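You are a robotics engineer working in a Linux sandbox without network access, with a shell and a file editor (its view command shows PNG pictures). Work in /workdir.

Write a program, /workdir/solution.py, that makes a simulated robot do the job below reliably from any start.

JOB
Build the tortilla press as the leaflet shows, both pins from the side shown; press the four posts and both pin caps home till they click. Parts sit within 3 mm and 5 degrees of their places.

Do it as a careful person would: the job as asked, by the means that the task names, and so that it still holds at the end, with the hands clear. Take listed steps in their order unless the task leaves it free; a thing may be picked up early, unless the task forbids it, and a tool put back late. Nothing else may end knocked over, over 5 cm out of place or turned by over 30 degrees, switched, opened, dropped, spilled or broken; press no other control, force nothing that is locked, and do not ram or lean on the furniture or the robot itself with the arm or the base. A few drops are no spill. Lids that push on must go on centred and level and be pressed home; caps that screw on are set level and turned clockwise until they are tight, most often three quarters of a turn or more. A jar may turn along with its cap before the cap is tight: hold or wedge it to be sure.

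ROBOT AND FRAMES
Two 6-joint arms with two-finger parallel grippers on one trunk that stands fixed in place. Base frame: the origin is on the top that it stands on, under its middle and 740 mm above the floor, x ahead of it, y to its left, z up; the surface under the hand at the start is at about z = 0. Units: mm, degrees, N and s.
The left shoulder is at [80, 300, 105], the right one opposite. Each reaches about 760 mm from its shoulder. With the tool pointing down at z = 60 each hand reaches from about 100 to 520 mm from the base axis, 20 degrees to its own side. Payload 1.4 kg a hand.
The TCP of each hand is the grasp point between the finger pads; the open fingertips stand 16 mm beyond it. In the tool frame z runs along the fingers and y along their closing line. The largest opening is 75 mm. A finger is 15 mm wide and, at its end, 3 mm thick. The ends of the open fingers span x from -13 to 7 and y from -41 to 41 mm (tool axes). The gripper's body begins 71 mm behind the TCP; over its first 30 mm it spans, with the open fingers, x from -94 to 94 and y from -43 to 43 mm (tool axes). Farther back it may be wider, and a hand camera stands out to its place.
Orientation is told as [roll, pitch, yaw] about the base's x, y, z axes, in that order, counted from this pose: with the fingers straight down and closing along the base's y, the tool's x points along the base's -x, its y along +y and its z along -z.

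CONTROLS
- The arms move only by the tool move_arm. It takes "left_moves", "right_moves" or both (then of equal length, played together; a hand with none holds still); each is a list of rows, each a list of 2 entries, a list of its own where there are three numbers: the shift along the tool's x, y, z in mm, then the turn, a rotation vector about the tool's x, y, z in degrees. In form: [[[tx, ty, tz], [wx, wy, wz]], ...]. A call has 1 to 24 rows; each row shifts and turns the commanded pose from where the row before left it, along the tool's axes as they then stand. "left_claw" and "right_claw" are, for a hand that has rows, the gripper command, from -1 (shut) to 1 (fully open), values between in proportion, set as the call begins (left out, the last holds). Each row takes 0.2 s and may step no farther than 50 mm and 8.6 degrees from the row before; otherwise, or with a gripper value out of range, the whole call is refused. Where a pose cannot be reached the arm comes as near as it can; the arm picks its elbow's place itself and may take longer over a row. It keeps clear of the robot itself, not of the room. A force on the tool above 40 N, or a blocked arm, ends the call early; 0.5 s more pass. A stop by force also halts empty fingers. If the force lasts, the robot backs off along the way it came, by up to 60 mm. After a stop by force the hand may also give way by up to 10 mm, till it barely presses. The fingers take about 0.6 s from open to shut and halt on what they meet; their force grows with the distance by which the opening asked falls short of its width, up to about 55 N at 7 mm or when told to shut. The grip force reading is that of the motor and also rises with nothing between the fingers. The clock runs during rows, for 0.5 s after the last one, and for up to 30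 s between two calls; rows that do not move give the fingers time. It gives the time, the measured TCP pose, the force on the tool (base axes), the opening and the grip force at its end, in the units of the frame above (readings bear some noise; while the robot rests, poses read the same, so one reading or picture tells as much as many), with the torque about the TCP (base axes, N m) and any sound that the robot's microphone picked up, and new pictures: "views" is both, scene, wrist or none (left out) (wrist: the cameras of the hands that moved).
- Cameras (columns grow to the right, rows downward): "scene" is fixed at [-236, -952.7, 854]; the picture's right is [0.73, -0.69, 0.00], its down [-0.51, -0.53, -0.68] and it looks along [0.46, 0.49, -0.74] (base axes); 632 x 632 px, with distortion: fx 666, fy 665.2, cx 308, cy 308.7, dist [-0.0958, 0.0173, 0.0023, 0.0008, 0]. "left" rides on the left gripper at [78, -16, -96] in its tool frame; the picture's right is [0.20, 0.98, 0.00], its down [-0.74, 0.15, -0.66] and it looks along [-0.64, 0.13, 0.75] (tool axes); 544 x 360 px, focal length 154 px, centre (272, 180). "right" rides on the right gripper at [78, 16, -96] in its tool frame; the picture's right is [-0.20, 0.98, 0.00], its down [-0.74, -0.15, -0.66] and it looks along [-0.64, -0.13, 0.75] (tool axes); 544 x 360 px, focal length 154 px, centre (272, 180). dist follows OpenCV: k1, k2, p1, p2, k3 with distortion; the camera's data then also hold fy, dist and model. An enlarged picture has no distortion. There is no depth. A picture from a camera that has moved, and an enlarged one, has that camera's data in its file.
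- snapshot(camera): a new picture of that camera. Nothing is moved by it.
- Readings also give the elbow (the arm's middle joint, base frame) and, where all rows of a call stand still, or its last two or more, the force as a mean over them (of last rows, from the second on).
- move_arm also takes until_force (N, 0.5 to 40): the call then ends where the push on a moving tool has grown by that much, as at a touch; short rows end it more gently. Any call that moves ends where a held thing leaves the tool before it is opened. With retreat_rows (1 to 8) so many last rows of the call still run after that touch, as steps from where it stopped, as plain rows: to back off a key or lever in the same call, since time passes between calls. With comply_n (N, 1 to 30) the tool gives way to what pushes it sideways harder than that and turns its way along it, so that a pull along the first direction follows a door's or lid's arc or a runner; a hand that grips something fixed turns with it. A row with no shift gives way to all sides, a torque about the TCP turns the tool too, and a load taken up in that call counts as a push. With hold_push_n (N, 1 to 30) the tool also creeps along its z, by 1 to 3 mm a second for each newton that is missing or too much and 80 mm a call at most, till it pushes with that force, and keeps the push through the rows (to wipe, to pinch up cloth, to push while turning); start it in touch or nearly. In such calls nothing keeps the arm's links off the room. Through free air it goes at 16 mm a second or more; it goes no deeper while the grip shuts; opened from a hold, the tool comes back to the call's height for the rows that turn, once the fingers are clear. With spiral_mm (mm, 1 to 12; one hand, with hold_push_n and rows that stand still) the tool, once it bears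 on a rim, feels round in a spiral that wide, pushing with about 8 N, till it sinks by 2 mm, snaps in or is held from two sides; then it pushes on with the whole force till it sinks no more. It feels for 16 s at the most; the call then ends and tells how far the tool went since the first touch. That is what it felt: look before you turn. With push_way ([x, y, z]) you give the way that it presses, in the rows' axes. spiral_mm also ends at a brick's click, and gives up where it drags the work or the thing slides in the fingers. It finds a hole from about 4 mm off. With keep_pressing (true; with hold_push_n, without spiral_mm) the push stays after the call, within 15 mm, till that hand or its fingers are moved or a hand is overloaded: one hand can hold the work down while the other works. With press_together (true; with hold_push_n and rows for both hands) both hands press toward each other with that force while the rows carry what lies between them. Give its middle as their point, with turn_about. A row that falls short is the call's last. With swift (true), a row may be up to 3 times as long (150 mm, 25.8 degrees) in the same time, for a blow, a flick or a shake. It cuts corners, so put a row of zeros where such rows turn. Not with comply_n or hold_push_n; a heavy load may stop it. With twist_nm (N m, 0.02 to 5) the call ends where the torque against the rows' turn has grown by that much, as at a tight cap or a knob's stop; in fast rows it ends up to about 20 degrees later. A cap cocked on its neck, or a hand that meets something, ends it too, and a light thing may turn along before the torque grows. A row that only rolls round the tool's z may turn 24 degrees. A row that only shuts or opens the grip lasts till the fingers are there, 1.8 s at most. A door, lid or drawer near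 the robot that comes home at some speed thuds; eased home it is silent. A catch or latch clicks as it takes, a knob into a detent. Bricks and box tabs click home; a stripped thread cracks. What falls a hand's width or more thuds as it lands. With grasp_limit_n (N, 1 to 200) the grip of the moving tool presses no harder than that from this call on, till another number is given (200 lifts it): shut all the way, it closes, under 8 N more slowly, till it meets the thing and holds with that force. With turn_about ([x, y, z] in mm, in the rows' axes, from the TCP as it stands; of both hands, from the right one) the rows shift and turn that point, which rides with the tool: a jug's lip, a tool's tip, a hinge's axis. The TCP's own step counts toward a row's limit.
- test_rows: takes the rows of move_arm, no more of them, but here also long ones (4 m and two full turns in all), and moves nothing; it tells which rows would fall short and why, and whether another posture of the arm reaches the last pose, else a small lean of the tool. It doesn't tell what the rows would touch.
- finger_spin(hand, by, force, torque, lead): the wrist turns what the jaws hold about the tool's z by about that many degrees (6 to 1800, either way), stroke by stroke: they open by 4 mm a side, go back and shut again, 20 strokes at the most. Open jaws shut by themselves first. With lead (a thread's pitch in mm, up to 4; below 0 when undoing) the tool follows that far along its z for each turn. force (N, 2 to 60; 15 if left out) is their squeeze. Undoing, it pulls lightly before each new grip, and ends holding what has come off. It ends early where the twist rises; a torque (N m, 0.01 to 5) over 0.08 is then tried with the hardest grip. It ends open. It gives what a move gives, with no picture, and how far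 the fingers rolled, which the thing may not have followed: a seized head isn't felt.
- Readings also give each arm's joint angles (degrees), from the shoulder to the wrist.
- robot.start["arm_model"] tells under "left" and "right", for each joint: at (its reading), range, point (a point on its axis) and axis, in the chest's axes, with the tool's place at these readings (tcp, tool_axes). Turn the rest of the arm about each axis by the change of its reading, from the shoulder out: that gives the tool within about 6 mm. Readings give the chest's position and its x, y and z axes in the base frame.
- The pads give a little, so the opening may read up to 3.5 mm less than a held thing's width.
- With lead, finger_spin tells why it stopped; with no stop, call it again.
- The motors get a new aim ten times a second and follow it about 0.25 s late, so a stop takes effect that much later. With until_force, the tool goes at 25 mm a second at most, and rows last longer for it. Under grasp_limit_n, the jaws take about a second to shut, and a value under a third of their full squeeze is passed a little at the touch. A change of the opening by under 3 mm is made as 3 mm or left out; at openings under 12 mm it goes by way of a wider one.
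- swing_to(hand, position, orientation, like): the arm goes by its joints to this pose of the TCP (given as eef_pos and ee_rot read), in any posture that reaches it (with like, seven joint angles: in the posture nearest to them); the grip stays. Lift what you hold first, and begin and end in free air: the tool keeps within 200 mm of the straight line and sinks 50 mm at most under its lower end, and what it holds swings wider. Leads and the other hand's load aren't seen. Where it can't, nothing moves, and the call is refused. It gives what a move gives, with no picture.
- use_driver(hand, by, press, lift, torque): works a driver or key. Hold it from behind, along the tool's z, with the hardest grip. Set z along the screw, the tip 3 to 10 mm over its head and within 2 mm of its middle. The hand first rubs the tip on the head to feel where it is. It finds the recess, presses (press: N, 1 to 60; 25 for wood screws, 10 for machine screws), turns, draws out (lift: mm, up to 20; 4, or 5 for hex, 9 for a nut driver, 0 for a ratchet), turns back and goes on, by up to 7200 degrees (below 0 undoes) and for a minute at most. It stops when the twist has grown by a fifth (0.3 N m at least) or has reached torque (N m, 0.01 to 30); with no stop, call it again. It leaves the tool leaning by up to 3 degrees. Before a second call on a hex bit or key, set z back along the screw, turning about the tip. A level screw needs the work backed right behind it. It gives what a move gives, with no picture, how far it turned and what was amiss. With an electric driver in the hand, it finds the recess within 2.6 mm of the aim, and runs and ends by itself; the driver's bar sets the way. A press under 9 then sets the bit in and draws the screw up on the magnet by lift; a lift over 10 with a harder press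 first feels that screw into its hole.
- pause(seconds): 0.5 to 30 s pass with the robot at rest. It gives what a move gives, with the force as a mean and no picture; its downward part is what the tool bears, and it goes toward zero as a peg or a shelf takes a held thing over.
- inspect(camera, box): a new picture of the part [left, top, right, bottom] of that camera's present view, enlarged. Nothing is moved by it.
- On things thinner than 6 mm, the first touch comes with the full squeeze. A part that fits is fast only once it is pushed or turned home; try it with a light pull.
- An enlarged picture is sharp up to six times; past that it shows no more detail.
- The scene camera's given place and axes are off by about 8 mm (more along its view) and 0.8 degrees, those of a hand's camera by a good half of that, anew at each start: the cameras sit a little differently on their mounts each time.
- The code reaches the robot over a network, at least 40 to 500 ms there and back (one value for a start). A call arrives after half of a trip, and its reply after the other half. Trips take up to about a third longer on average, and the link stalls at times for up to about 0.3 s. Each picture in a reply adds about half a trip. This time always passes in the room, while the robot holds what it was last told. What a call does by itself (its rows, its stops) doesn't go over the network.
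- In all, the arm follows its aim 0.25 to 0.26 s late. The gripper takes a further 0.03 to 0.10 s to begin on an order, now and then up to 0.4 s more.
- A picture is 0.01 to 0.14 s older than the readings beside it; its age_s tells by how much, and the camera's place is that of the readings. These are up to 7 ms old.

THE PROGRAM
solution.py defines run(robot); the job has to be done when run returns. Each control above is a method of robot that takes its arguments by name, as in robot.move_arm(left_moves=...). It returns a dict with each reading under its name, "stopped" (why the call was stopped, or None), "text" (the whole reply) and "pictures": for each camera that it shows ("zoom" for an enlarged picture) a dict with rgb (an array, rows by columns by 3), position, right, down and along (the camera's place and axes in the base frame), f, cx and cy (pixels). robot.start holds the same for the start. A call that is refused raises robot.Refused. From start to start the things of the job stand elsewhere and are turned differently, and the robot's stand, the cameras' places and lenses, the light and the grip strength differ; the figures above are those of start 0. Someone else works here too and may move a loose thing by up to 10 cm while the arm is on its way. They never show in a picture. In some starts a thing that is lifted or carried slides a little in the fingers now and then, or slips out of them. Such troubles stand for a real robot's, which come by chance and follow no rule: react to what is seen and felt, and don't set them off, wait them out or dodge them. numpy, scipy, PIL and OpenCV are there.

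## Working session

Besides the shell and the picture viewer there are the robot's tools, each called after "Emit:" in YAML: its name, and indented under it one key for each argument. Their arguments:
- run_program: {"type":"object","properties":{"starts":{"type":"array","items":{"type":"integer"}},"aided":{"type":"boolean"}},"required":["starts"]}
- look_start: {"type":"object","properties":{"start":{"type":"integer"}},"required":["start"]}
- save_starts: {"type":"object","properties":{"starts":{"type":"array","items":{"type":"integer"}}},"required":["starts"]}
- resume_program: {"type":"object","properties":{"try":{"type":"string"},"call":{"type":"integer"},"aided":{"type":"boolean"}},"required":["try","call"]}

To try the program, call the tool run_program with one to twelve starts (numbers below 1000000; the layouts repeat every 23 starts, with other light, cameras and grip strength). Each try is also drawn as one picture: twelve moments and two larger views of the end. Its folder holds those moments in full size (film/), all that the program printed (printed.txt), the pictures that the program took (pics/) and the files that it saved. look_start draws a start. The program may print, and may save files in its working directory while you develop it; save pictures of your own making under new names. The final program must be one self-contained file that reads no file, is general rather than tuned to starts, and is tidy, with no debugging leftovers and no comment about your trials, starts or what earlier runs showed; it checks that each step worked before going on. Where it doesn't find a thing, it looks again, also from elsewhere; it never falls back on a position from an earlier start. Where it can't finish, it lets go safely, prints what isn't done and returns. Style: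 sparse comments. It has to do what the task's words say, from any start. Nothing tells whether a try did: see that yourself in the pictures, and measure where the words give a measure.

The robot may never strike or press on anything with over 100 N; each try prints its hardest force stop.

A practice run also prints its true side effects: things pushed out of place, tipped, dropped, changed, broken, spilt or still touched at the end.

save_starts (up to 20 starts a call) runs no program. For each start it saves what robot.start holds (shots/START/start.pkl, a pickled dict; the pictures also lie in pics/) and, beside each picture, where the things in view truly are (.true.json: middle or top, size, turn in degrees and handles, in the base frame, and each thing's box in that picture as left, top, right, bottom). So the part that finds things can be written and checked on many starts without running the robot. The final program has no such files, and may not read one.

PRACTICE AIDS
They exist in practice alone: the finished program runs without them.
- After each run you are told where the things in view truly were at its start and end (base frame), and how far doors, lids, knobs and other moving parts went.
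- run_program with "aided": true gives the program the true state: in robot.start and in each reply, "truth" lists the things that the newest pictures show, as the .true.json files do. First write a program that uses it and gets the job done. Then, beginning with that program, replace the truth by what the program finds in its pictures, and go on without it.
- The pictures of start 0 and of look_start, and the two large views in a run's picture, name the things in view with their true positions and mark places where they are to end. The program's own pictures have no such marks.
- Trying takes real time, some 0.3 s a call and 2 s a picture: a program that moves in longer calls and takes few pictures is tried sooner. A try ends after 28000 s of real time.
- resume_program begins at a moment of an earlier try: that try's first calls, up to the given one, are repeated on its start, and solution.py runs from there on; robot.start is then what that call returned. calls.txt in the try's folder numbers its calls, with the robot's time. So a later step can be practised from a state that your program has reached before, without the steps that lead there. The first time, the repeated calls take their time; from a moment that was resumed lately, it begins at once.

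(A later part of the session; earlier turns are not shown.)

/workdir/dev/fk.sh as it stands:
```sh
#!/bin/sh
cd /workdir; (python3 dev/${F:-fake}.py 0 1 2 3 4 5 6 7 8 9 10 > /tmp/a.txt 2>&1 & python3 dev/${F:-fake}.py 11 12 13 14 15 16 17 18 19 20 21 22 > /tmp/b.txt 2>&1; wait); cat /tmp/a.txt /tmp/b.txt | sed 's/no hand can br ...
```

```bash
cd /workdir; cat src/h_plan.py dev/fake.py dev/hooks.py dev/full.py
```

```text
Grasp = namedtuple("Grasp", "T width opening cost")
Transfer = namedtuple("Transfer", "arm grasp source target")


def grasp(point, closing, approach, width, cost=0.0, spare=13):
    """The tool's pose on a part, with the pads' middle at the point."""
    y, z = unit(closing), unit(approach)
    return Grasp(pose(np.column_stack([np.cross(y, z), y, z]), point) @ inv(Cell.PAD), width, min(width + spare, 75), cost)


def post_grasps(width, height):
    out = []
    for flip in (-1, 1):
        for closing, face, across, depth in ((X, Y, width, 8), (Y, X, 16, width / 2)):
            for angle in np.arange(-180, 180, 7.5):
                back = np.cos(np.radians(angle)) * Z + np.sin(np.radians(angle)) * face
                aside = face * np.clip(2 * back @ face, -1, 1) * max(11.3 - depth, 0)
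                out.append(grasp(aside + (height - 11) * Z, flip * closing, -back, across, 0.3 * (across == 16)))
                if 35 < abs(angle) < 145:
                    out.append(grasp(aside + height / 2 * Z, flip * closing, -back, across))
                if abs(abs(angle) - 90) < 20 or abs(angle) > 130:
                    out += [grasp(aside + z * Z, flip * closing, -back, across, 1.5, 7) for z in (9, height - 8)]
        if height < 66:
            out += [grasp(3.3 * side * Y + height / 2 * Z, flip * Z, -side * Y + lean * X, height, 1.0, 11)
                    for side in (-1, 1) for lean in (-0.3, 0, 0.3)]
    return out


def bar_grasps(middle, z, offsets):
    return [grasp((middle + dx, 0, z), flip * Y, rot(Y * tilt) @ -Z, 30, (dx / 25) ** 2, 16)
            for flip in (-1, 1) for tilt in range(-45, 46, 5) for dx in offsets]


def fitting(shape, grasps):
    """The grasps in which the open gripper keeps off the part itself."""
    def clear(g):
        balls = gripper_balls(int(g.opening), 0)
        return min((s.distance(apply(g.T, balls[:, :3])) - balls[:, 3]).min() for s in shape.solids) > 4

    return [g for g in grasps if clear(g)]


def pin_grasps():
    return [grasp((0, -2.5, 2.2), flip * X, rot(X * tilt) @ -Z, 18, spare=11) for flip in (-1, 1) for tilt in range(-55, 56, 5)]


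def cap_grasps():
    out = []
    for flip in (-1, 1):
        out += [grasp((0, 3, 2.2), flip * X, rot(X * tilt) @ -Z, 18, spare=11) for tilt in range(-55, 56, 5)]
        out += [grasp((0, 4.5, 3.5), flip * X, rot(X * tilt) @ -Z, 18, 0.5, 11) for tilt in range(-65, -39, 5)]
        out += [grasp((0, -4.5, 3.5), flip * X, rot(X * tilt) @ -Z, 18, 0.5, 11) for tilt in range(40, 66, 5)]
        out += [grasp(4.2 * Z, flip * Y, rot(Y * tilt) @ -Z, 18, abs(tilt) / 40, 11) for tilt in (-20, 0, 20)]
    return out


def head_pushes():
    """Poses of the shut fingers in which their tips bear on the back of a pin's head."""
    tip, knee = (np.array([(x, side * y, z) for x in xs for side in (-1, 1)]) for xs, y, z in (((6, -6.5), 3, 16), ((6.5, -31), 7.2, -11.5)))
    out = []
    for yaw in range(0, 360, 15):
        for lean in range(10, 56, 8):
            R = rot(X * lean) @ rot(Z * yaw) @ DOWN
            ahead = (tip @ R[1]).max()
            if (knee @ R[1]).max() < ahead + 2:
                centre = R @ (0, 0, 16)
                out.append(Grasp(pose(R, (-centre[0], -8 - ahead, -2.5 - centre[2])), 0, 0, 0.0))
    return out


def spun(T, angles):
    """Poses of a round part that differ only by a turn about its axis."""
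    y = T[:3, 1]
    x = unit(np.cross(y, Z)) if abs(y[2]) < 0.9 else T[:3, 0]
    return [pose(np.column_stack([x, y, np.cross(x, y)]), T[:3, 3]) @ pose(rot(Y * a)) for a in angles]


class Station:
    """Equivalent poses of a part, the way in and the push beyond (room offsets), and a price on tool poses."""

    def __init__(self, poses, ways=((0, 0, 40),), push=(0, 0, 0), cost=0.0, price=None, on=None):
        self.poses, self.ways, self.push, self.cost, self.price, self.on = np.array(poses), ways, push, cost, price, on
        self.helper, self.opening = [], 75


def tilt_of(tools):
    return np.degrees(np.arccos(np.clip(-tools[..., 2, 2], -1, 1)))


class Planner:
    """Finds the cheapest series of up to four pick-and-place transfers; clearances are checked as needed."""
    EXTREMES = np.array([(78, 0, -96, 18), (-92, 30, -45, 0), (-92, -30, -45, 0), (-44, 0, -180, 40)], float)
    TRANSFER = 7.0

    def __init__(self, cell, part, grasps, stations, failed=()):
        self.cell, self.part, self.grasps, self.stations, self.failed = cell, part, grasps, stations, failed
        self.frames = np.array([g.T for g in grasps])
        self.costs = [np.hstack([self.posture_costs(arm, s) for arm in cell.arms]) for s in stations]
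        self.checked = set()

    def posture_costs(self, arm, station):
        tools = station.poses[:, None] @ self.frames
        cost = (tilt_of(tools) / 45) ** 2 + station.cost
        for way in [station.push, *station.ways]:
            q = arm.rough_joints(shift(*way) @ tools)
            slack = arm.chain.slack(q)
            extra = (np.maximum(13 - slack, 0) / 6) ** 2 + (np.maximum(75 - q[..., 2], 0) / 30) ** 2
            cost = cost + np.where(slack < 2, np.inf, extra) / (1 + len(station.ways))
        for T in [T for culprit, T in self.failed if culprit is arm]:
            near = np.linalg.norm(tools[..., :3, 3] - T[:3, 3], axis=-1) < 30
            cost = cost + 2.5 * (near & ((tools[..., :3, :3] * T[:3, :3]).sum((-1, -2)) > 2.96))
        low = (tools[..., 2, :3] @ self.EXTREMES[:, :3].T + tools[..., 2, 3:] - self.EXTREMES[:, 3]).min(-1)
        return np.where((low < 6) | (tilt_of(tools) > 68), np.inf, cost + (station.price(arm, tools) if station.price else 0))

    def check(self, s, k):
        """Adds the cost of tight clearance to a choice; true if that had been done already."""
        v = self.costs[s][:, k].argmin()
        if (s, v, k) in self.checked:
            return True
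        self.checked.add((s, v, k))
        station, arm, g = self.stations[s], self.cell.arms[k // len(self.grasps)], self.grasps[k % len(self.grasps)]
        tool = station.poses[v] @ g.T
        opening = min(g.opening, station.opening)
        states = [(w, opening) for w in (0 * Z, *station.ways, np.array(station.ways[0]) / 2)] + [(0 * Z, g.width)]
        room = np.min([self.cell.room(arm, shift(*w) @ tool, gap, [self.part]) for w, gap in states], 0)
        other, own = self.cell.other(arm), arm.balls(tool, opening, arm.rough_joints(tool))
        company = [other.balls(other.true_pose(q, other.errors), 40, q) for q in (self.cell.rests[other], *station.helper)]
        tips, rest = room[:24].min(), min(room[24:].min(), *(self.cell.spacing(own, balls) / 16 for balls in company))
        cost = 6 * max(1.0 - tips, 0) ** 2 + 4 * max(1.5 - rest, 0) ** 2 + 20 * (min(tips, rest) < 0.5)
        self.costs[s][v, k] += cost if min(tips, rest) > 0.1 else np.inf
        return False

    def solve(self):
        """Station 0 is where the part is and the last one where it has to go."""
        own = np.tile([g.cost + self.TRANSFER for g in self.grasps], 2)
        C = np.array([c.min(0) for c in self.costs])
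        for _ in range(6000):
            at, layers = np.where(np.arange(len(C)) == 0, 0, np.inf), []
            for _ in range(4):
                taking = at[:-1, None] + C[:-1]
                putting = taking.min(0) + own + C
                at = putting.min(1)
                layers.append((at[-1], taking, putting))
            depth = int(np.argmin([layer[0] for layer in layers]))
            self.total = layers[depth][0]
            if not np.isfinite(self.total):
                break
            steps, target = [], len(C) - 1
            for _, taking, putting in layers[depth::-1]:
                k = putting[target].argmin()
                steps.insert(0, (taking[:, k].argmin(), k, target))
                target = steps[0][0]
            touched = [(s, k) for a, k, b in steps for s in (a, b)]
            if all([self.check(s, k) for s, k in touched]):
                n = len(self.grasps)
                return [Transfer(self.cell.arms[k // n], self.grasps[k % n], self.chosen(a, k), self.chosen(b, k)) for a, k, b in steps]
            for s, k in touched:
                C[s, k] = self.costs[s][:, k].min()
        raise Trouble(f"no hand can bring the {self.part.name} to its place")

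    def chosen(self, s, k):
        return self.stations[s], self.stations[s].poses[self.costs[s][:, k].argmin()]
exec(open('/workdir/dev/off.py').read())
def truth(s):
    T=[];seen=set()
    for c in ['scene','left','right']:
        for t in json.load(open(f'/workdir/shots/{s}/pics/000_{c}.true.json'))['things']:
            k=(t['name'],tuple(t['centre']))
            if k not in seen: seen.add(k); T.append(t)
    N={t['name']:t for t in T}
    if 'tortilla press leaflet' not in N: T.append(dict(name='tortilla press leaflet',centre=[602,N['press base']['centre'][1]-30,0],yaw=-90))
    if 'pin board' not in N:
        p=max([t for t in T if t['name']=='hinge pin'],key=lambda t:t['centre'][0]); T.append(dict(name='pin board',centre=[p['centre'][0]-.5,p['centre'][1]+4,0],yaw=p['yaw']-90))
    return T
class Fake:
    Refused=Exception
    def __init__(s,n):
        s.start=pickle.load(open(f'/workdir/shots/{n}/start.pkl','rb')); s.r=dict(s.start); s.r.update(text='heard: snap',stopped=None); s.n=0
        s.T={h:pose(Rotation.from_euler('xyz',s.r[h+'_ee_rot'],degrees=True).as_matrix()@DOWN,s.r[h+'_eef_pos']) for h in ('left','right')}
    def move_arm(s,**k):
        s.n+=1
        for h in s.T:
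            for t,w in k.get(h+'_moves',[]):
                assert np.linalg.norm(t)<=50 and np.linalg.norm(w)<=8.6,(t,w)
                s.T[h]=s.T[h]@pose(rot(w),t)
            if h+'_claw' in k: s.r[h+'_finger_gap']=max(37.5*(k[h+'_claw']+1),17.5*bool(s.cell.arms[h=='right'].held or 20<s.r[h+'_finger_gap']<50))
            s.r[h+'_eef_pos']=s.T[h][:3,3].tolist(); s.r[h+'_ee_rot']=Rotation.from_matrix(s.T[h][:3,:3]@DOWN).as_euler('xyz',degrees=True).tolist()
        return dict(s.r)
def world(s):
    cell=Cell(Fake(s)); cell.robot.cell=cell; from_truth(cell,truth(s)); return cell
Cell.observe=lambda *a,**k: None
Cell.witness=lambda *a,**k: None
Builder.check_grip=lambda *a: None
solve=Planner.solve; PLANS=[]
def solve2(self):
    r=solve(self); PLANS.append((self.total,r)); return r
Planner.solve=solve2
def short(s):
    a,b=s.source[1]@s.grasp.T,s.target[1]@s.grasp.T
    return f"{s.arm.side[0]}{tilt_of(a)*np.sign(a[2,0]+1e-6):.0f}>{tilt_of(b)*np.sign(b[2,0]+1e-6):.0f}"
Builder.holds=staticmethod(lambda arm: True)
if __name__=='__main__':
  for s in map(int,sys.argv[1:]):
    cell=world(s); b=Builder(cell); b.base=cell.named('base')[0]; b.survey.run=lambda *a: None; out=[]; t0=time.time(); S={}
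    cell.keep_in_sight(apply(b.base.T, [(x, y, 50) for x in range(-130, 131, 20) for y in range(-100, 101, 25)]))
    def ideal(name,seat):
        for t in cell.arms: t.held=None
        p=b.find(name); p.T=b.base.T@seat; p.built=True; p.parent=b.base; p.floor=None
        if name=='pin': b.pins[seat[0,3]]=p
    for n,(w,h,x) in POSTS.items():
        for side,p in zip((1,-1),cell.named(n)): cell.things.remove(p); b.base.shape=b.base.shape.joined(p.shape,shift(x,side*POST_Y,12))
    for name,bar in BARS.items():
      for n,f,i in [(name,b.lay,bar.seat),('pin',b.fit_pin,shift(bar.x,-55,bar.z)),('cap',b.fit_cap,shift(bar.x,41.7,bar.z)),('rev',b.review,None)]:
        PLANS.clear(); e=''
        try: f(name)
        except Missing: e='(unseen)'; b.pins.setdefault(bar.x,Part('pin',KINDS['pin'].shape,b.base.T@shift(bar.x,-55,bar.z),b.base))
        except IndexError: e='(unseen)'
        except Trouble as x:
            e='!!'+str(x)+'@'+','.join(str(fr.name) for fr in traceback.extract_tb(x.__traceback__)[-3:])
            if i is not None: ideal(n,i)
        B=PLANS.pop(0) if n=='cap' and PLANS else None
        if n!='rev' or e: out.append(n+' '+(f'{PLANS[0][0]:.0f} '+','.join(map(short,PLANS[0][1])) if PLANS else '')+(' b'+short(B[1][0]).split('>')[0] if n=='cap' and not e else '')+e)
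    print(s,b.base.T[:2,3].round(),[int(q[0]) for q in cell.rests.values()],f'{time.time()-t0:.0f}s',' | '.join(out),flush=True)


import pickle, time, os, traceback, sys
np.set_printoptions(precision=2, suppress=True, linewidth=200)
LOG = open('log.txt', 'w')
STATE = dict(calls=0, obs=0, t0=time.time(), pics=[])
DUMP = True
cv2.setNumThreads(1)


def log(*a):
    print(f"[{STATE['calls']}]", *a, file=LOG, flush=True)


def _draw(view, things):
    im = np.ascontiguousarray(view.rgb).copy()
    for t in things:
        s = view.samples(t, 5)
        if len(s[0]) < 1: continue
        tr = edge_rows(view, t, s, 0.8)[2]
        for u, w in zip(view.project(apply(t.T, s[0])), tr):
            cv2.circle(im, tuple(int(v) for v in u * 16), 14, (0, 255, 0) if w > .5 else (255, 0, 255), -1, cv2.LINE_AA, 4)
    return im


class Spy:
    def __init__(s, robot):
        s._r = robot; s.start = robot.start; s.Refused = robot.Refused

    def __getattr__(s, n):
        if n.startswith('_'): raise AttributeError(n)
        f = getattr(s._r, n)

        def g(**k):
            STATE['calls'] += 1
            r = f(**k)
            if n == 'move_arm':
                extra = [l for l in r['text'].split('\n') if not l.startswith(('left_', 'right_', 'chest', 't:', 'left joints', 'right joints'))]
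                for h in ('left', 'right'):
                    if h + '_moves' in k:
                        log('   mv', h[0], len(k[h + '_moves']), 't', r['t'], r[h + '_eef_pos'], 'F', r[h + '_force'], 'gap', r[h + '_finger_gap'],
                            {a: np.round(b, 2).tolist() for a, b in k.items() if 'moves' not in a} or '', r['stopped'] or '', extra or '')
            if n == 'inspect': STATE['pics'] = STATE['pics'][-3:] + [{a: b for a, b in r['pictures']['zoom'].items() if a != 'rgb'}]
            if r.get('truth'): STATE['truth'] = r['truth']
            return r
        return g

    def __getstate__(s): return {}


def _wrap():
    observe, match, zoom, solve, fingers = Cell.observe, Cell.match, Cell.zoom, Planner.solve, Cell.find_fingers
    os.makedirs('obs', exist_ok=True)
    seen = []

    def zoom2(self, *a, **k):
        v = zoom(self, *a, **k); seen.append(v); return v

    def match2(self, *a, **k):
        r = match(self, *a, **k); STATE['m'].append(f'{r.merit:.2f} {r.agreed:.2f} {r.seen:.2f} {r.worst.name}'); return r

    def observe2(self, arm, resting, focus, margin=10, witness=None, play=Cell.IN_HAND):
        seen.clear(); STATE['m'] = []; STATE['obs'] += 1
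        things = resting + [arm.held] * bool(arm.held)
        was = [inv(arm.hand.T) @ t.T for t in things]
        if DUMP:
            with open(f"obs/{STATE['calls'] + 1:04d}.pkl", 'wb') as f: _P(f).dump((self, arm, resting, focus, margin, witness and witness.carrier))
        try:
            return observe(self, arm, resting, focus, margin, witness, play)
        finally:
            log('obs', arm.side[0] + 'w' * bool(witness), STATE['m'], *[f"{t.name}: {twist(inv(w) @ inv(arm.hand.T) @ t.T).round(1)}" for t, w in zip(things, was)])
            for i, v in enumerate(seen + [witness] * bool(witness)):
                cv2.imwrite(f"obs/o{STATE['calls']:04d}_{i}.jpg", _draw(v, things)[:, :, ::-1], [1, 88])
            if DUMP:
                with open(f"obs/{STATE['calls']:04d}.pics", 'wb') as f: pickle.dump(STATE['pics'][-2:], f)

    def solve2(self):
        t = time.time(); steps = solve(self)
        log('plan', self.part.name, f'{self.total:.1f} {time.time() - t:.1f}s', *[describe(s) for s in steps])
        return steps

    def fingers2(self, arm):
        m = arm.mount; r = fingers(self, arm); log('fingers', arm.side, r, twist(inv(m) @ arm.mount)); return r

    examine, recover = Survey.examine, Builder.recover

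    def examine2(self, view, *a, **k):
        t = time.time(); before = list(self.cell.things)
        with open(f"obs/v{STATE['calls']:04d}.pkl", 'wb') as f: _P(f).dump((self, view.carrier, view.mount, dict(f=view.f, cx=view.centre[0] + .5, cy=view.centre[1] + .5)))
        cv2.imwrite(f"obs/v{STATE['calls']:04d}.png", view.rgb[:, :, ::-1])
        import fcntl
        with open('/tmp/off_lock%d' % (os.getpid() % 2 if view.size[0] > 1000 else os.getpid()), 'w') as lock:
            fcntl.flock(lock, fcntl.LOCK_EX); examine(self, view, *a, **k); view.distances = None
        log('examined', view.rgb.shape[:2], f'{time.time() - t:.0f}s', [(t.name, *t.middle().round()[:2].astype(int).tolist()) for t in self.cell.things if t not in before])
        cv2.imwrite(f"obs/o{STATE['calls']:04d}_s.jpg", _draw(view, self.cell.things)[:, :, ::-1], [1, 88])

    def recover2(self, trouble):
        log('TROUBLE', trouble, [f'{fr.name}:{fr.lineno}' for fr in traceback.extract_tb(trouble.__traceback__)])
        recover(self, trouble)

    Survey.examine, Builder.recover = examine2, recover2
    Cell.observe, Cell.match, Cell.zoom, Planner.solve, Cell.find_fingers = observe2, match2, zoom2, solve2, fingers2


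def describe(s):
    a, b = s.source[1] @ s.grasp.T, s.target[1] @ s.grasp.T
    return f"| {s.arm.side[0]} w{s.grasp.width}/{s.grasp.opening} tilt {tilt_of(a) * np.sign(a[2, 0] + 1e-6):.0f}>{tilt_of(b) * np.sign(b[2, 0] + 1e-6):.0f} to {b[:3, 3].round()}"


NAMES = {'press base': 'base', 'press lid': 'lid', 'press lever': 'lever', 'hinge pin': 'pin', 'pin cap': 'cap', 'pin board': 'board', 'post rack': 'rack', 'gift crate': 'crate', 'cactus jelly jar': 'jar', 'tortilla press leaflet': 'leaflet'}


def true_parts(truth):
    out = []
    for t in truth:
        n, (x, y, z), yaw = NAMES.get(t['name'], t['name']), t['centre'], t['yaw']
        if n not in KINDS: continue
        if n in POSTS:
            w, h, _ = POSTS[n]
            T = flat(x, y, yaw + 270, 8) @ pose(rot(X * 90)) @ shift(0, 0, -h / 2) if t['tilt'] > 45 else flat(x, y, yaw + 90, z - h / 2)
        else:
            T = {'pin': flat(x, y, yaw, z) @ shift(0, -38), 'cap': flat(x, y, yaw + 180, z)}.get(n, flat(x, y, yaw + 90) @ shift({'lid': -13, 'lever': -10.5}.get(n, 0)))
        out.append(Part(n, KINDS[n].shape, T))
        if n not in ROUND: out[-1].floor = 0
    return out


def from_truth(cell, truth):
    cell.things += true_parts(truth)
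    if not cell.named('board'):
        p = cell.named('cap')[0]
        cell.things.append(Part('board', KINDS['board'].shape, p.T @ shift(*-np.array(CAP_PLACES[0])))); cell.things[-1].floor = 0
    for p in cell.named('pin') + cell.named('cap'): p.parent = cell.named('board')[0]




class _P(pickle.Pickler):
    def persistent_id(s, o):
        if isinstance(o, type) and globals().get(o.__name__) is o and o.__module__ == __name__: return o.__name__
        if isinstance(o, Shape) and hasattr(o, 'key'): return o.key
        if isinstance(o, Shape) and any(o is k.shape for k in KINDS.values()): return ('_kind', ([n for n, k in KINDS.items() if k.shape is o][0],))
        if isinstance(o, np.ndarray) and o.ndim == 3 and o.dtype == np.uint8: return ('_blank', o.shape)
        if isinstance(o, Spy) or isinstance(o, View) or callable(o) and getattr(o, '__name__', '') in ('<lambda>', 'price'): return 'None'


class _U(pickle.Unpickler):
    def persistent_load(s, n): return globals().get(n) if isinstance(n, str) else globals()[n[0]](*n[1])


def _kind(n): return KINDS[n].shape


def _blank(*shape): return np.zeros(shape, np.uint8)


def _keyed(n, f):
    def g(*a):
        s = f(*a); s.key = (n, a); return s
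    return g


for _n in [n for n in list(globals()) if n.endswith('_shape') and n != 'finger_shape']: globals()[_n] = _keyed(_n, globals()[_n])


def checkpoint(name, obj):
    log('checkpoint', name)
    with open(f'cp_{STATE["calls"]:04d}_{name}.pkl', 'wb') as f: _P(f).dump(obj)


def restore(robot, path):
    import glob
    path = sorted(glob.glob('/workdir/runs/' + path))[-1]
    obj = _U(open(path, 'rb')).load()
    STATE['calls'] = int(os.path.basename(path)[3:7])
    obj[0].cell.robot = Spy(robot)
    for t in obj[0].cell.things: t.name = NAMES.get(t.name, t.name)
    return obj


def _points(*names):
    def wrapped(n, f):
        def g(self, *a):
            checkpoint(n, (self, *a))
            return f(self, *a)
        return g
    for n in names: setattr(Builder, n, wrapped(n, getattr(Builder, n)))


def dev_scene(cell, base):
    v = cell.zoom(None, base.corners(), 40)
    T = search(v, base, [(shift(*base.middle()), [15, 15, 8, .6, .6, 1.])], 3000)
    cell.scene.T = base.T @ inv(T) @ cell.scene.T
    log('scene', fit([(v, base)], [cell.scene], [Tie(None, cell.scene, shift(*base.middle()), [10, 10, 10, .8, .8, .8])]))
_run = run
def run(robot):
    _wrap(); _points('fit_post', 'lay', 'review', 'fit_pin', 'fit_cap')
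    try: _run(Spy(robot))
    except Exception: traceback.print_exc(file=sys.stdout); traceback.print_exc(file=LOG)
    log('END', f"{time.time() - STATE['t0']:.0f}s", f'cpu {time.process_time():.0f}s', 'MB', __import__('resource').getrusage(0).ru_maxrss // 1024)
```

```bash
cd /workdir; cat src/a_geom.py src/b_kin.py src/d_vision.py; sed -n 105,122p src/f_cell.py
```

```text
from collections import namedtuple
from functools import lru_cache

import cv2
import numpy as np
from scipy.spatial import ConvexHull
from scipy.spatial.transform import Rotation

X, Y, Z = np.eye(3)
DOWN = np.diag([-1.0, 1.0, -1.0])


def unit(v):
    v = np.asarray(v, float)
    return v / max(np.linalg.norm(v), 1e-12)


def rot(vec_deg):
    return cv2.Rodrigues(np.radians(np.asarray(vec_deg, float)))[0]


def rotvec(R):
    return Rotation.from_matrix(R).as_rotvec(degrees=True)


def pose(R=None, p=(0, 0, 0)):
    T = np.eye(4)
    if R is not None:
        T[:3, :3] = R
    T[:3, 3] = p
    return T


def shift(x=0.0, y=0.0, z=0.0):
    return pose(None, (x, y, z))


def inv(T):
    return pose(T[:3, :3].T, -T[:3, :3].T @ T[:3, 3])


def apply(T, P):
    return np.asarray(P, float) @ T[:3, :3].T + T[:3, 3]


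def flat(x, y, yaw, z=0.0):
    return pose(rot(Z * yaw), (x, y, z))


def about(point, turn):
    return shift(*point) @ pose(rot(turn)) @ shift(*np.negative(point))


def heading(v):
    return np.degrees(np.arctan2(v[1], v[0]))


def wrap(a):
    return (a + 180.0) % 360.0 - 180.0


def apart(A, B):
    return np.linalg.norm(A[:3, 3] - B[:3, 3]), np.linalg.norm(rotvec(A[:3, :3].T @ B[:3, :3]))


def between(A, B, s):
    return pose(A[:3, :3] @ rot(s * rotvec(A[:3, :3].T @ B[:3, :3])), A[:3, 3] + s * (B[:3, 3] - A[:3, 3]))


class Chain:
    """Closed-form kinematics; joints are swing, shoulder, elbow, pitch, side tilt and roll."""
    LOW = np.array([-140.0, -70.0, 24.0, -87.0, -72.0, -117.0])
    HIGH = np.array([140.0, 115.0, 165.0, 87.0, 72.0, 117.0])

    def __init__(self, model, chest):
        P = np.array(model["point"]) + chest
        at, axes = model["at"], np.array(model["tool_axes"]).T
        self.foot = np.array([P[0, 0], P[0, 1], P[1, 2]])
        self.out = np.linalg.norm(P[1, :2] - P[0, :2])
        self.upper, self.fore = np.linalg.norm(P[3] - P[1]), np.linalg.norm(P[4] - P[3])
        self.bend = at[3] - np.degrees(np.arccos(unit(P[3] - P[1]) @ unit(P[4] - P[3])))
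        roll = unit(model["axis"][6])
        wrist = P[6] + roll * ((P[5] - P[6]) @ roll)
        self.link = np.linalg.norm(wrist - P[4])
        self.wrist = axes.T @ (wrist - np.array(model["tcp"]) - chest)

    def joints(self, T):
        """Takes one pose or many; one that is too far gives an elbow below its range."""
        w = T[..., :3, :3] @ self.wrist + T[..., :3, 3] - self.foot
        swing = np.arctan2(w[..., 1], w[..., 0])
        cos, sin = np.cos(swing)[..., None], np.sin(swing)[..., None]
        radial, across, up = cos * T[..., 0, :3] + sin * T[..., 1, :3], cos * T[..., 1, :3] - sin * T[..., 0, :3], T[..., 2, :3]
        pitch = np.arctan2(-radial[..., 2], -up[..., 2]) + np.pi
        r = np.hypot(w[..., 0], w[..., 1]) - self.out - self.link * np.sin(pitch)
        h = w[..., 2] - self.link * np.cos(pitch)
        c = (r * r + h * h - self.upper ** 2 - self.fore ** 2) / (2 * self.upper * self.fore)
        elbow = np.where(c < 1, np.arccos(np.clip(c, -1, 1)), 1 - c)
        shoulder = np.arctan2(r, h) - np.arctan2(self.fore * np.sin(elbow), self.upper + self.fore * np.cos(elbow))
        level = radial * np.cos(pitch)[..., None] - up * np.sin(pitch)[..., None]
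        tilt, roll = np.arcsin(np.clip(across[..., 2], -1, 1)), np.arctan2(-level[..., 1], level[..., 0])
        q = np.degrees(np.stack([swing, shoulder, elbow, pitch - shoulder - elbow, tilt, roll], -1))
        return q + [0, 0, self.bend, -self.bend, 0, 0]

    def slack(self, q):
        return np.minimum(q - self.LOW, self.HIGH - q).min(-1)

    def bones(self, q):
        swing, a, b, c = np.radians([q[0], q[1], q[1] + q[2] - self.bend, q[1] + q[2] + q[3]])
        radial = np.array([np.cos(swing), np.sin(swing), 0])
        steps = [self.foot + radial * self.out]
        steps += [n * (radial * np.sin(t) + Z * np.cos(t)) for n, t in ((self.upper, a), (self.fore, b), (self.link, c))]
        return np.cumsum(steps, axis=0)

    def tool(self, q):
        R = rot(Z * q[0]) @ rot(Y * (q[1] + q[2] + q[3])) @ rot(-X * q[4]) @ rot(Z * q[5])
        return pose(R, self.bones(q)[3] - R @ self.wrist)


class Thing:
    def __init__(self, name="", shape=None, T=None):
        self.name, self.shape, self.T, self.covariance = name, shape, T, None


class View:
    """A picture, taken by a camera that sits at mount on its carrier."""
    BINS, GAMMA = 12, 1.8
    TONES = np.float32([[0.33, 1.4, 0], [0.34, -1.4, 1.4], [0.33, 0, -1.4]])

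    def __init__(self, picture, carrier, mount, screens=()):
        self.rgb, self.f = picture["rgb"], picture["f"]
        self.centre = np.array([picture["cx"], picture["cy"]]) - 0.5
        self.size = np.array(self.rgb.shape[1::-1])
        self.carrier, self.mount, self.screens = carrier, mount, list(screens)
        light = cv2.GaussianBlur((self.rgb.astype(np.float32) + 25) ** self.GAMMA, (0, 0), 0.8)
        self.slopes = [cv2.Scharr(light, cv2.CV_32F, *d, scale=1 / 32 / self.GAMMA) for d in ((1, 0), (0, 1))]
        self.light = light
        self.grain = max(0.006, 2.2 * float(np.median(np.linalg.norm(self.slopes[0][::3, ::3] / light[::3, ::3] @ self.TONES, axis=2))))
        self.distances = None

    @property
    def T(self):
        return self.carrier.T @ self.mount

    def pixels(self, C):
        return self.f * C[..., :2] / np.maximum(C[..., 2:], 1.0) + self.centre

    def project(self, P):
        return self.pixels(apply(inv(self.T), P))

    def inside(self, uv, border=2):
        return ((uv >= border) & (uv <= self.size - 1 - border)).all(-1)

    def hidden(self, P, screens):
        out, eye = np.zeros(len(P), bool), self.T[:3, 3]
        for thing, margin in screens:
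            back = inv(thing.T)
            e, Q = apply(back, eye), apply(back, P)
            rays = (Q - e) / np.linalg.norm(Q - e, axis=1, keepdims=True)
            for solid in thing.shape.solids:
                c = solid.centre - e
                near = ~out & (c @ c - np.maximum(rays @ c, 0) ** 2 < (solid.radius + 2 * abs(margin)) ** 2)
                if near.any() and solid.distance(e) > margin + 12:
                    out[near] = solid.hides(e, Q[near], margin)
        return out

    def shows(self, P, but=None):
        return self.inside(self.project(P)) & ~self.hidden(P, [(t, m) for t, m in self.screens if t is not but])

    def samples(self, thing, spacing=4.0, in_full=False):
        """Points, directions and weights of the thing's edges that show, or would if nothing cut them off."""
        rel = inv(self.T) @ thing.T
        P, D, W = thing.shape.outline(inv(rel)[:3, 3])
        C = apply(rel, P)
        uv = self.pixels(C)
        step = np.linalg.norm(self.pixels(apply(rel, P + Shape.STEP * D)) - uv, axis=1)
        step = np.where((self.inside(uv, 3) | in_full) & (C[:, 2] > 20), step, 0)
        keep = np.flatnonzero(np.diff(np.cumsum(step) // spacing, prepend=0))
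        screens = [(t, m) for t, m in self.screens if t is not thing and not in_full] + [(thing, -0.1)]
        keep = keep[~self.hidden(apply(thing.T, P[keep]), screens)]
        return P[keep], D[keep], W[keep]

    def edge_distances(self):
        """For each direction, how many half pixels every pixel is from an edge that runs that way."""
        if self.distances is None:
            gx, gy = (cv2.transform(g / self.light, self.TONES.T) for g in self.slopes)
            xx, yy, xy = (np.einsum("ijk,ijk->ij", a, b) for a, b in ((gx, gx), (gy, gy), (gx, gy)))
            del gx, gy
            size = np.sqrt(np.hypot(xx - yy, 2 * xy)) * 20 / self.grain
            angle = 0.5 * np.arctan2(cv2.blur(2 * xy, (3, 3)), cv2.blur(xx - yy, (3, 3)))
            edge = cv2.Canny(np.int16(size * np.cos(angle)), np.int16(size * np.sin(angle)), 35, 70, L2gradient=True) > 0
            turn = angle[edge] * self.BINS / np.pi + self.BINS / 2
            self.distances = np.ones((self.BINS, *edge.shape), np.uint8)
            for k, plane in enumerate(self.distances):
                plane[edge] = np.abs((turn - k + self.BINS / 2) % self.BINS - self.BINS / 2) > 1.15
                plane[:] = np.minimum(2 * cv2.distanceTransform(plane, cv2.DIST_L2, 3) + 0.5, 255)
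        return self.distances

    def agreement(self, samples, poses, tolerance):
        """How well the sampled edges meet the picture's, for each of many poses."""
        P, D, W = samples
        rel = np.float32(inv(self.T) @ poses)
        turn = rel[:, :3, :3].transpose(0, 2, 1)
        C = np.float32(P) @ turn + rel[:, None, :3, 3]
        uv = self.pixels(C)
        d = self.pixels(C + np.float32(D) @ turn) - uv
        k = np.rint(np.arctan2(d[..., 1], d[..., 0]) * self.BINS / np.pi).astype(int) % self.BINS
        at = np.clip(np.rint(uv), 0, self.size - 1).astype(int)
        gap = self.edge_distances()[k, at[..., 1], at[..., 0]] / np.float32(2 * tolerance)
        return np.where(self.inside(uv), 1 / (1 + gap ** 2), 0.25) @ W / max(W.sum(), 1e-9)

    def crossings(self, uv, normal, reach):
        """Offsets and strengths of the edges met along each normal."""
        s = np.arange(-reach - 1, reach + 2, dtype=np.float32)
        tangent = normal[:, ::-1] * (-1, 1)
        lines = [np.float32(uv[:, None] + s[:, None] * normal[:, None] + k * tangent[:, None]) for k in (-1.5, 0, 1.5)]
        gx, gy, light = (sum(cv2.remap(m, at, None, cv2.INTER_LINEAR, None, cv2.BORDER_REPLICATE) for at in lines) for m in (*self.slopes, self.light))
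        across, along = (gx * d[:, :1, None] + gy * d[:, 1:, None] for d in np.float32([normal, tangent]))
        g, contrast, skew = (np.linalg.norm(v @ self.TONES, axis=2) for v in (across, across / light, along / light))
        a, b, c = g[:, :-2], g[:, 1:-1], g[:, 2:]
        clean = np.maximum(contrast - 1.5 * skew - 0.3 * self.grain, 0)[:, 1:-1] * ((b > a) & (b >= c))
        offset = s[1:-1] + np.clip((c - a) / np.maximum(4 * b - 2 * a - 2 * c, 1e-9), -0.5, 0.5)
        return offset, clean ** 2 / (clean ** 2 + 0.035 * clean + self.grain ** 2)


def nudges(V):
    T = np.tile(np.eye(4), (len(V), 1, 1))
    T[:, :3, :3], T[:, :3, 3] = Rotation.from_rotvec(V[:, 3:], degrees=True).as_matrix(), V[:, :3]
    return T


def nudge(v):
    return pose(rot(v[3:]), v[:3])


def twist(T):
    return np.concatenate([T[:3, 3], rotvec(T[:3, :3])])


def adjoint(T):
    A = np.zeros((6, 6))
    A[:3, :3] = A[3:, 3:] = T[:3, :3]
    A[:3, 3:] = np.radians(np.cross(T[:3, 3], T[:3, :3].T).T)
    return A


def search(views, thing, spreads, count=1500):
    """The best pose of the thing within the spreads, each a frame and six deviations in it."""
    sights = [(view, [a[::1 + len(a) // 110] for a in view.samples(thing)]) for view in views]
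    sights = [(view, samples) for view, samples in sights if len(samples[0]) >= 8]
    if not sights:
        return thing.T
    rng = np.random.default_rng(0)

    def poses(U):
        T = thing.T
        for i, (F, sigma) in enumerate(spreads):
            T = F @ nudges(U[:, 6 * i:6 * i + 6] @ root_of(sigma).T) @ inv(F) @ T
        return T

    U = rng.normal(size=(2 * count, 6 * len(spreads)))
    scatters = [np.median([np.linalg.norm(view.project(apply(T, P)) - view.project(apply(thing.T, P)), axis=1) for T in poses(U[:20])])
                for view, (P, _, _) in sights]
    U *= rng.uniform(0.2, 1.4, (len(U), 1))
    for scale in (0.4, 0.25, 0.14, 0.08, 0.04):
        scores = [view.agreement(samples, poses(U), max(1.5, 0.5 * scale * scatter)) for (view, samples), scatter in zip(sights, scatters)]
        score = np.average(scores, 0, [min(len(samples[0]), 50) for _, samples in sights]) - 0.004 * (U ** 2).sum(1)
        best = U[np.argsort(-score)[:30]]
        U = np.vstack([best, np.repeat(best, count // 30, 0) + scale * rng.normal(size=(count // 30 * 30, U.shape[1]))])
    return poses(best[:1])[0]


def root_of(sigma):
    return np.diag(np.asarray(sigma, float)) if np.ndim(sigma) == 1 else sigma


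class Tie:
    """Holds b where it now is on a (None: in the room), within six deviations in the frame F."""

    def __init__(self, a, b, F, sigma):
        self.a, self.b, self.stiffness = a or Thing(T=np.eye(4)), b, np.linalg.inv(root_of(sigma))
        self.on_a, self.on_b = inv(self.a.T) @ F, inv(b.T) @ F

    def strain(self):
        return self.stiffness @ twist(inv(self.a.T @ self.on_a) @ self.b.T @ self.on_b)

    def rows(self):
        a, b = (self.stiffness @ adjoint(inv(F)) for F in (self.on_a, self.on_b))
        return -self.strain(), [(self.a, -a), (self.b, b)]


def edge_rows(view, thing, samples, width):
    P, D, W = samples
    rel = inv(view.T) @ thing.T
    C = apply(rel, P)
    depth = np.maximum(C[:, 2], 10)
    uv = view.pixels(C)
    d = view.pixels(apply(rel, P + 0.1 * D)) - uv
    normal = d[:, ::-1] * (1, -1) / np.maximum(np.linalg.norm(d, axis=1, keepdims=True), 1e-9)
    width = np.hypot(width, 0.18 * view.f / depth)
    offset, strength = view.crossings(uv, normal, int(2.5 * np.median(width)) + 1)
    like = strength * np.exp(-0.5 * (offset / width[:, None]) ** 2)
    pick = like.argmax(1)[:, None]
    miss, like = np.take_along_axis(offset, pick, 1)[:, 0], like.max(1)
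    trust = like / (like + 0.08)
    G = np.column_stack([normal, -(normal * C[:, :2]).sum(1) / depth]) * (view.f / depth)[:, None] @ rel[:3, :3]
    scale = np.sqrt(W * trust * (0.3 + like)) / (2 * width)
    J = np.hstack([G, np.radians(np.cross(P, G))]) * scale[:, None]
    r = miss * scale
    # Outlines may all look a little too wide or too narrow, which must not be taken for distance.
    swell = 0.2 * view.f / depth * scale * np.sign(((uv - uv.mean(0)) * normal).sum(1))
    damp = (1 - (1 + swell @ swell) ** -0.5) / (swell @ swell + 1e-9)
    r, J = r - damp * swell * (swell @ r), J - damp * np.outer(swell, swell @ J)
    return r, [(thing, J), (view.carrier, -J @ adjoint(inv(thing.T) @ view.carrier.T))], trust * 1.08, miss


def fit(sights, free, ties, width=6.0):
    """Moves the free things till their edges meet the pictures'; gives for each sight the share of its samples met, and their count."""
    index = {id(t): 6 * i for i, t in enumerate(free)}
    widths = np.geomspace(width, 0.8, max(2, int(np.log2(width / 0.8) * 1.3) + 1))
    for stage, w in enumerate(widths):
        if stage % 2 == 0 or w == widths[-1]:
            samples = [view.samples(thing) for view, thing in sights]
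        for _ in range(3):
            blocks, quality = [tie.rows() for tie in ties], []
            for (view, thing), s in zip(sights, samples):
                quality.append((0.0, 0))
                if len(s[0]) >= 4:
                    r, terms, trust, _ = edge_rows(view, thing, s, w)
                    blocks.append((r, terms))
                    quality[-1] = (float(trust @ s[2] / s[2].sum()), len(trust))
            H, g = 1e-4 * np.eye(6 * len(free)), np.zeros(6 * len(free))
            for r, terms in blocks:
                J = np.zeros((len(r), len(g)))
                for t, part in terms:
                    if id(t) in index:
                        J[:, index[id(t)]:index[id(t)] + 6] += part
                H += J.T @ J
                g += J.T @ r
            for t, v in zip(free, np.linalg.solve(H, g).reshape(-1, 6)):
                t.T = t.T @ nudge(v)
    covariance = np.linalg.inv(H)
    for i, t in enumerate(free):
        t.covariance = covariance[6 * i:6 * i + 6, 6 * i:6 * i + 6]
    return quality


def camera_pose(picture):
    axes = np.column_stack([picture["right"], picture["down"], picture["along"]])
    return pose(Rotation.from_matrix(axes).as_matrix(), picture["position"])
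        change, thing.T = T @ inv(thing.T), T
        for t in self.things:
            if t.parent is thing and t not in but:
                self.carry(t, change @ t.T, but)

    def screens(self, eye):
        for arm in self.arms:
            arm.dress()
        out = [(self.stand, 3)] + [(t, 0.7) for t in self.things]
        out += [(arm.hand, 0.9 if arm is eye else 3) for arm in self.arms]
        return out + [(arm.limbs, 3) for arm in self.arms if arm is not eye]

    def view(self, eye, picture):
        """eye is an arm, or None for the scene camera."""
        return View(picture, eye.hand if eye else self.scene, eye.mount if eye else np.eye(4), self.screens(eye))

    def enlarge(self, eye, box):
        reply = self.robot.inspect(camera=eye.side if eye else "scene", box=[int(v) for v in box])
```

```bash
cd /workdir; sed -i 's/b.survey.run=lambda \*a: None/b.survey.run=lambda *a,**k: None/' dev/fake.py; cat dev/off.py dev/rp.py dev/rv.py dev/r45.py dev/f4.sh; timeout 560 sh dev/fk.sh
```

```text
import sys,glob,json,os
os.makedirs('/tmp/off',exist_ok=True); os.chdir('/tmp/off')
exec(compile(''.join(open(f).read() for f in sorted(glob.glob('/workdir/src/*.py')))+open('/workdir/dev/hooks.py').read(),'all','exec'))
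class R: start={}; Refused=Exception
exec(open('/workdir/dev/off.py').read())
def replay(run,call):
    """state just before an observe, and the last two zoom pictures"""
    d=sorted(glob.glob('/workdir/runs/'+run+'*'))[-1]
    state=_U(open(f'{d}/obs/{call:04d}.pkl','rb')).load(); metas=pickle.load(open(f'{d}/obs/{call:04d}.pics','rb'))
    J=[(f,json.load(open(f))) for f in glob.glob(d+'/pics/*_zoom.json')]; out=[]
    for m in metas:
        c=[f for f,j in J if np.allclose([j['f'],j['cx'],j['cy'],*j['position'],j['age_s']],[m['f'],m['cx'],m['cy'],*m['position'],m['age_s']],atol=1e-3)]
        out.append(dict(m,rgb=cv2.imread(c[0][:-4]+'png')[:,:,::-1].copy()))
    return state,out
def sheet(ims,cols=3,W=544):
    H=max(int(i.shape[0]*W/i.shape[1]) for i in ims); o=np.zeros((H*-(-len(ims)//cols),W*min(cols,len(ims)),3),np.uint8)
    for k,im in enumerate(ims):
        im=cv2.resize(im,(W,int(im.shape[0]*W/im.shape[1])),interpolation=cv2.INTER_AREA); o[k//cols*H:k//cols*H+im.shape[0],k%cols*W:k%cols*W+W]=im
    cv2.imwrite('/workdir/dev/o.jpg',o[:,:,::-1],[1,90])
exec(open('/workdir/dev/rp.py').read())
def survey_view(run,call):
    d=sorted(glob.glob('/workdir/runs/'+run+'*'))[-1]
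    S,carrier,mount,p=_U(open(f'{d}/obs/v{call:04d}.pkl','rb')).load()
    p['rgb']=cv2.imread(f'{d}/obs/v{call:04d}.png')[:,:,::-1].copy()
    eye=next((a for a in S.cell.arms if a.hand is carrier),None)
    return S,View(p,carrier,mount,S.cell.screens(eye))
exec(open('/workdir/dev/off.py').read())
b,name,side=restore(R,'026_start45/cp_0184*')
cell=b.cell
post=b.find(name)
print(post.T.round(2),post.floor,post.parent)
print([ (t.name,t.middle().round()) for t in cell.things])
G=post_grasps(32,84)
src=Station([post.T])
p=Planner(cell,post,G,[src,src])
c=p.costs[0][0]
ok=np.flatnonzero(np.isfinite(c))
print(len(G),len(ok))
rows=[]
for k in ok:
    arm,g=cell.arms[k//len(G)],G[k%len(G)]
    tool=post.T@g.T
    states=[(w,g.opening) for w in (0*Z,40*Z,20*Z)]+[(0*Z,g.width)]
    room=np.min([cell.room(arm,shift(*w)@tool,gap,[post]) for w,gap in states],0)
    rows.append((min(room[:24].min(),room[24:].min()),arm.side,g.width,g.opening,tilt_of(tool).round(),room[:24].min().round(2),room[24:].min().round(2),room.argmin(),c[k].round(1),arm.rough_joints(tool).round(),tool[:3,3].round()))
for r in sorted(rows,key=lambda r:-r[0])[:25]: print(r[1:])
cd /workdir; (python3 dev/f4.py none 0 1 2 3 4 5 6 7 8 9 10 11 12 13 14 > /tmp/a.txt 2>&1 & python3 dev/f4.py '022*' 15 16 17 18 19 20 21 22 > /tmp/b.txt 2>&1; wait); cat /tmp/a.txt /tmp/b.txt | sed "s/'//g; s/BAD \[\] //; s/MISS \[\] //; s/, / /g"
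0 [ 289. -369.] [55, -115] 16s lid 7 r-5>-5 | pin 14 r-16>-7 | cap 21 r-15>0,l-45>-60 br-14 | lever 7 r-5>-5 | pin 14 r-16>-5 | cap 21 r-30>0,l-55>-55 br-18
1 [345. -28.] [130, -55] 20s lid 16 l0>0,r-20>-20 | pin 9 r15>5 | cap 16 r0>-15,l-40>-40 br11 | lever 16 l0>0,l-20>-20 | pin 11 r16>5 | cap 16 r0>-15,l-40>-40 br10
2 [ 346. -217.] [55, -55] 15s lid 7 r-5>-5 | pin 12 r21>16 | cap 16 r0>0,l-40>-46 br11 | lever 8 r-15>-15 | pin 12 r21>18 | cap 16 r0>0,l-40>-40 br-11
3 [345.  71.] [55, -70] 17s lid 14 l0>0,l-10>-10 | pin 8 r-15>-18 | cap 18 r0>-45,l-40>-42 br19 | lever 7 l-10>-10 | pin 8 r-10>-10 | cap 18 r0>-45,l-40>-40 br10
4 [340.  70.] [55, -115] 14s lid 7 l-10>-10 | pin 8 r-15>-18 | cap 18 r0>-30,l-40>-42 br19 | lever 7 l-10>-10 | pin 8 r-10>-10 | cap 17 r0>-30,l-40>-40 br10
5 [359.  68.] [55, -55] 22s lid 15 l0>0,l-10>-10 | pin 8 r-20>-22 | cap 18 r0>-45,l-40>-40 br21 | lever 7 l-15>-15 | pin 8 r-10>-10 | cap 18 r0>-45,l-40>-40 br10
6 [ 358. -328.] [55, -55] 14s lid 7 r-5>-5 | pin 13 r15>10 | cap 20 r-15>0,l-45>-60 br-18 | lever 7 r-5>-5 | pin 13 r15>5 | cap 17 r-15>0,l-40>-48 br-14
7 [357.  23.] [55, -55] 22s lid 15 l0>0,l-15>-15 | pin 8 r-15>-18 | cap 17 r0>-30,l-40>-40 br-18 | lever 8 l-15>-15 | pin 8 r-15>-15 | cap 17 r0>-30,l-40>-40 br10
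8 [ 318. -221.] [55, -55] 19s lid 7 r-5>-5 | pin 12 r21>16 | cap 16 r0>0,l-40>-46 br-11 | lever 8 r-20>-20 | pin 12 r21>21 | cap 16 r0>0,l-40>-40 br-14
9 [343. -10.] [55, -55] 19s lid 11 l-15>-15 | pin 8 r15>10 | cap 16 r0>-15,l-40>-40 br-14 | lever 8 l-20>-20 | pin 9 r15>0 | cap 16 r0>-15,l-40>-40 br10
10 [340.  70.] [55, -55] 20s lid 7 l-10>-10 | pin 8 r-15>-18 | cap 18 r0>-30,l-40>-42 br19 | lever 7 l-10>-10 | pin 8 r-15>-15 | cap 18 r0>-30,l-40>-40 br10
11 [340.  70.] [55, -55] 16s lid 7 l-10>-10 | pin 8 r-15>-18 | cap 18 r0>-30,l-40>-42 br19 | lever 7 l-10>-10 | pin 8 r-10>-10 | cap 17 r0>-30,l-40>-40 br10
12 [ 340. -330.] [55, -130] 15s lid 7 r-5>-5 | pin 15 r-18>-11 | cap 19 r-30>0,l-45>-57 br-14 | lever 9 r-25>-25 | pin 15 r-18>-10 | cap 18 r-30>0,l-40>-44 br-14
13 [340.  70.] [55, -55] 14s lid 7 l-10>-10 | pin 8 r-15>-18 | cap 18 r0>-30,l-40>-42 br19 | lever 7 l-10>-10 | pin 8 r-10>-10 | cap 17 r0>-30,l-40>-40 br10
14 [297. -17.] [55, -55] 15s lid 8 l-15>-15 | pin 8 r15>5 | cap 16 r0>0,l-40>-40 br10 | lever 15 l-10>-10,l-15>-15 | pin 9 r15>0 | cap 16 r0>0,l-40>-40 br10
15 [ 340. -130.] [55, -55] 15s lid 7 r-10>-10 | pin 11 r25>20 | cap 17 r0>0,l-40>-40 br11 | lever 13 r-35>-35 | pin 11 r25>22 | cap 16 r0>0,l-40>-40 br10
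16 [356.  81.] [130, -55] 19s lid 14 l0>0,l-10>-10 | pin 8 r-20>-22 | cap 18 r0>-45,l-40>-40 br21 | lever 7 l-10>-10 | pin 8 r-10>-10 | cap 18 r0>-45,l-40>-40 br10
17 [340.  20.] [55, -70] 15s lid 8 l-15>-15 | pin 8 r-10>-14 | cap 17 r0>-30,l-40>-40 br-14 | lever 8 l-15>-15 | pin 8 r-5>-5 | cap 17 r0>-30,l-40>-40 br10
18 [ 337. -238.] [55, -55] 15s lid 7 r-5>-5 | pin 12 r21>16 | cap 17 r0>0,l-40>-46 br11 | lever 9 r-20>-20 | pin 12 r21>21 | cap 16 r0>0,l-40>-40 br-14
19 [340. -30.] [55, -55] 17s lid 8 l-20>-20 | pin 8 r15>5 | cap 16 r0>-15,l-40>-40 br11 | lever 10 l-20>-20 | pin 9 r15>0 | cap 16 r0>-15,l-40>-40 br10
20 [ 328. -121.] [55, -55] 19s lid 7 r-10>-10 | pin 10 r16>5 | cap 16 r0>0,l-40>-40 br-11 | lever 10 r-30>-30 | pin 11 r29>27 | cap 16 r0>0,l-40>-40 br10
21 [300.  93.] [130, -55] 25s lid 14 l0>0,l-5>-5 | pin 15 r0>4,l-11>-15 | cap 18 r0>-15,r-40>-40 bl10 | lever 16 l-20>-20,l-5>-5 | pin 15 r0>4,l-11>-16 | cap 19 r0>-30,r-40>-40 bl11
22 [334.  31.] [55, -55] 19s lid 15 l0>0,l-15>-15 | pin 8 r-15>-16 | cap 17 r0>-30,l-40>-40 br-14 | lever 7 l-15>-15 | pin 8 r-10>-10 | cap 17 r0>-30,l-40>-40 br10
```

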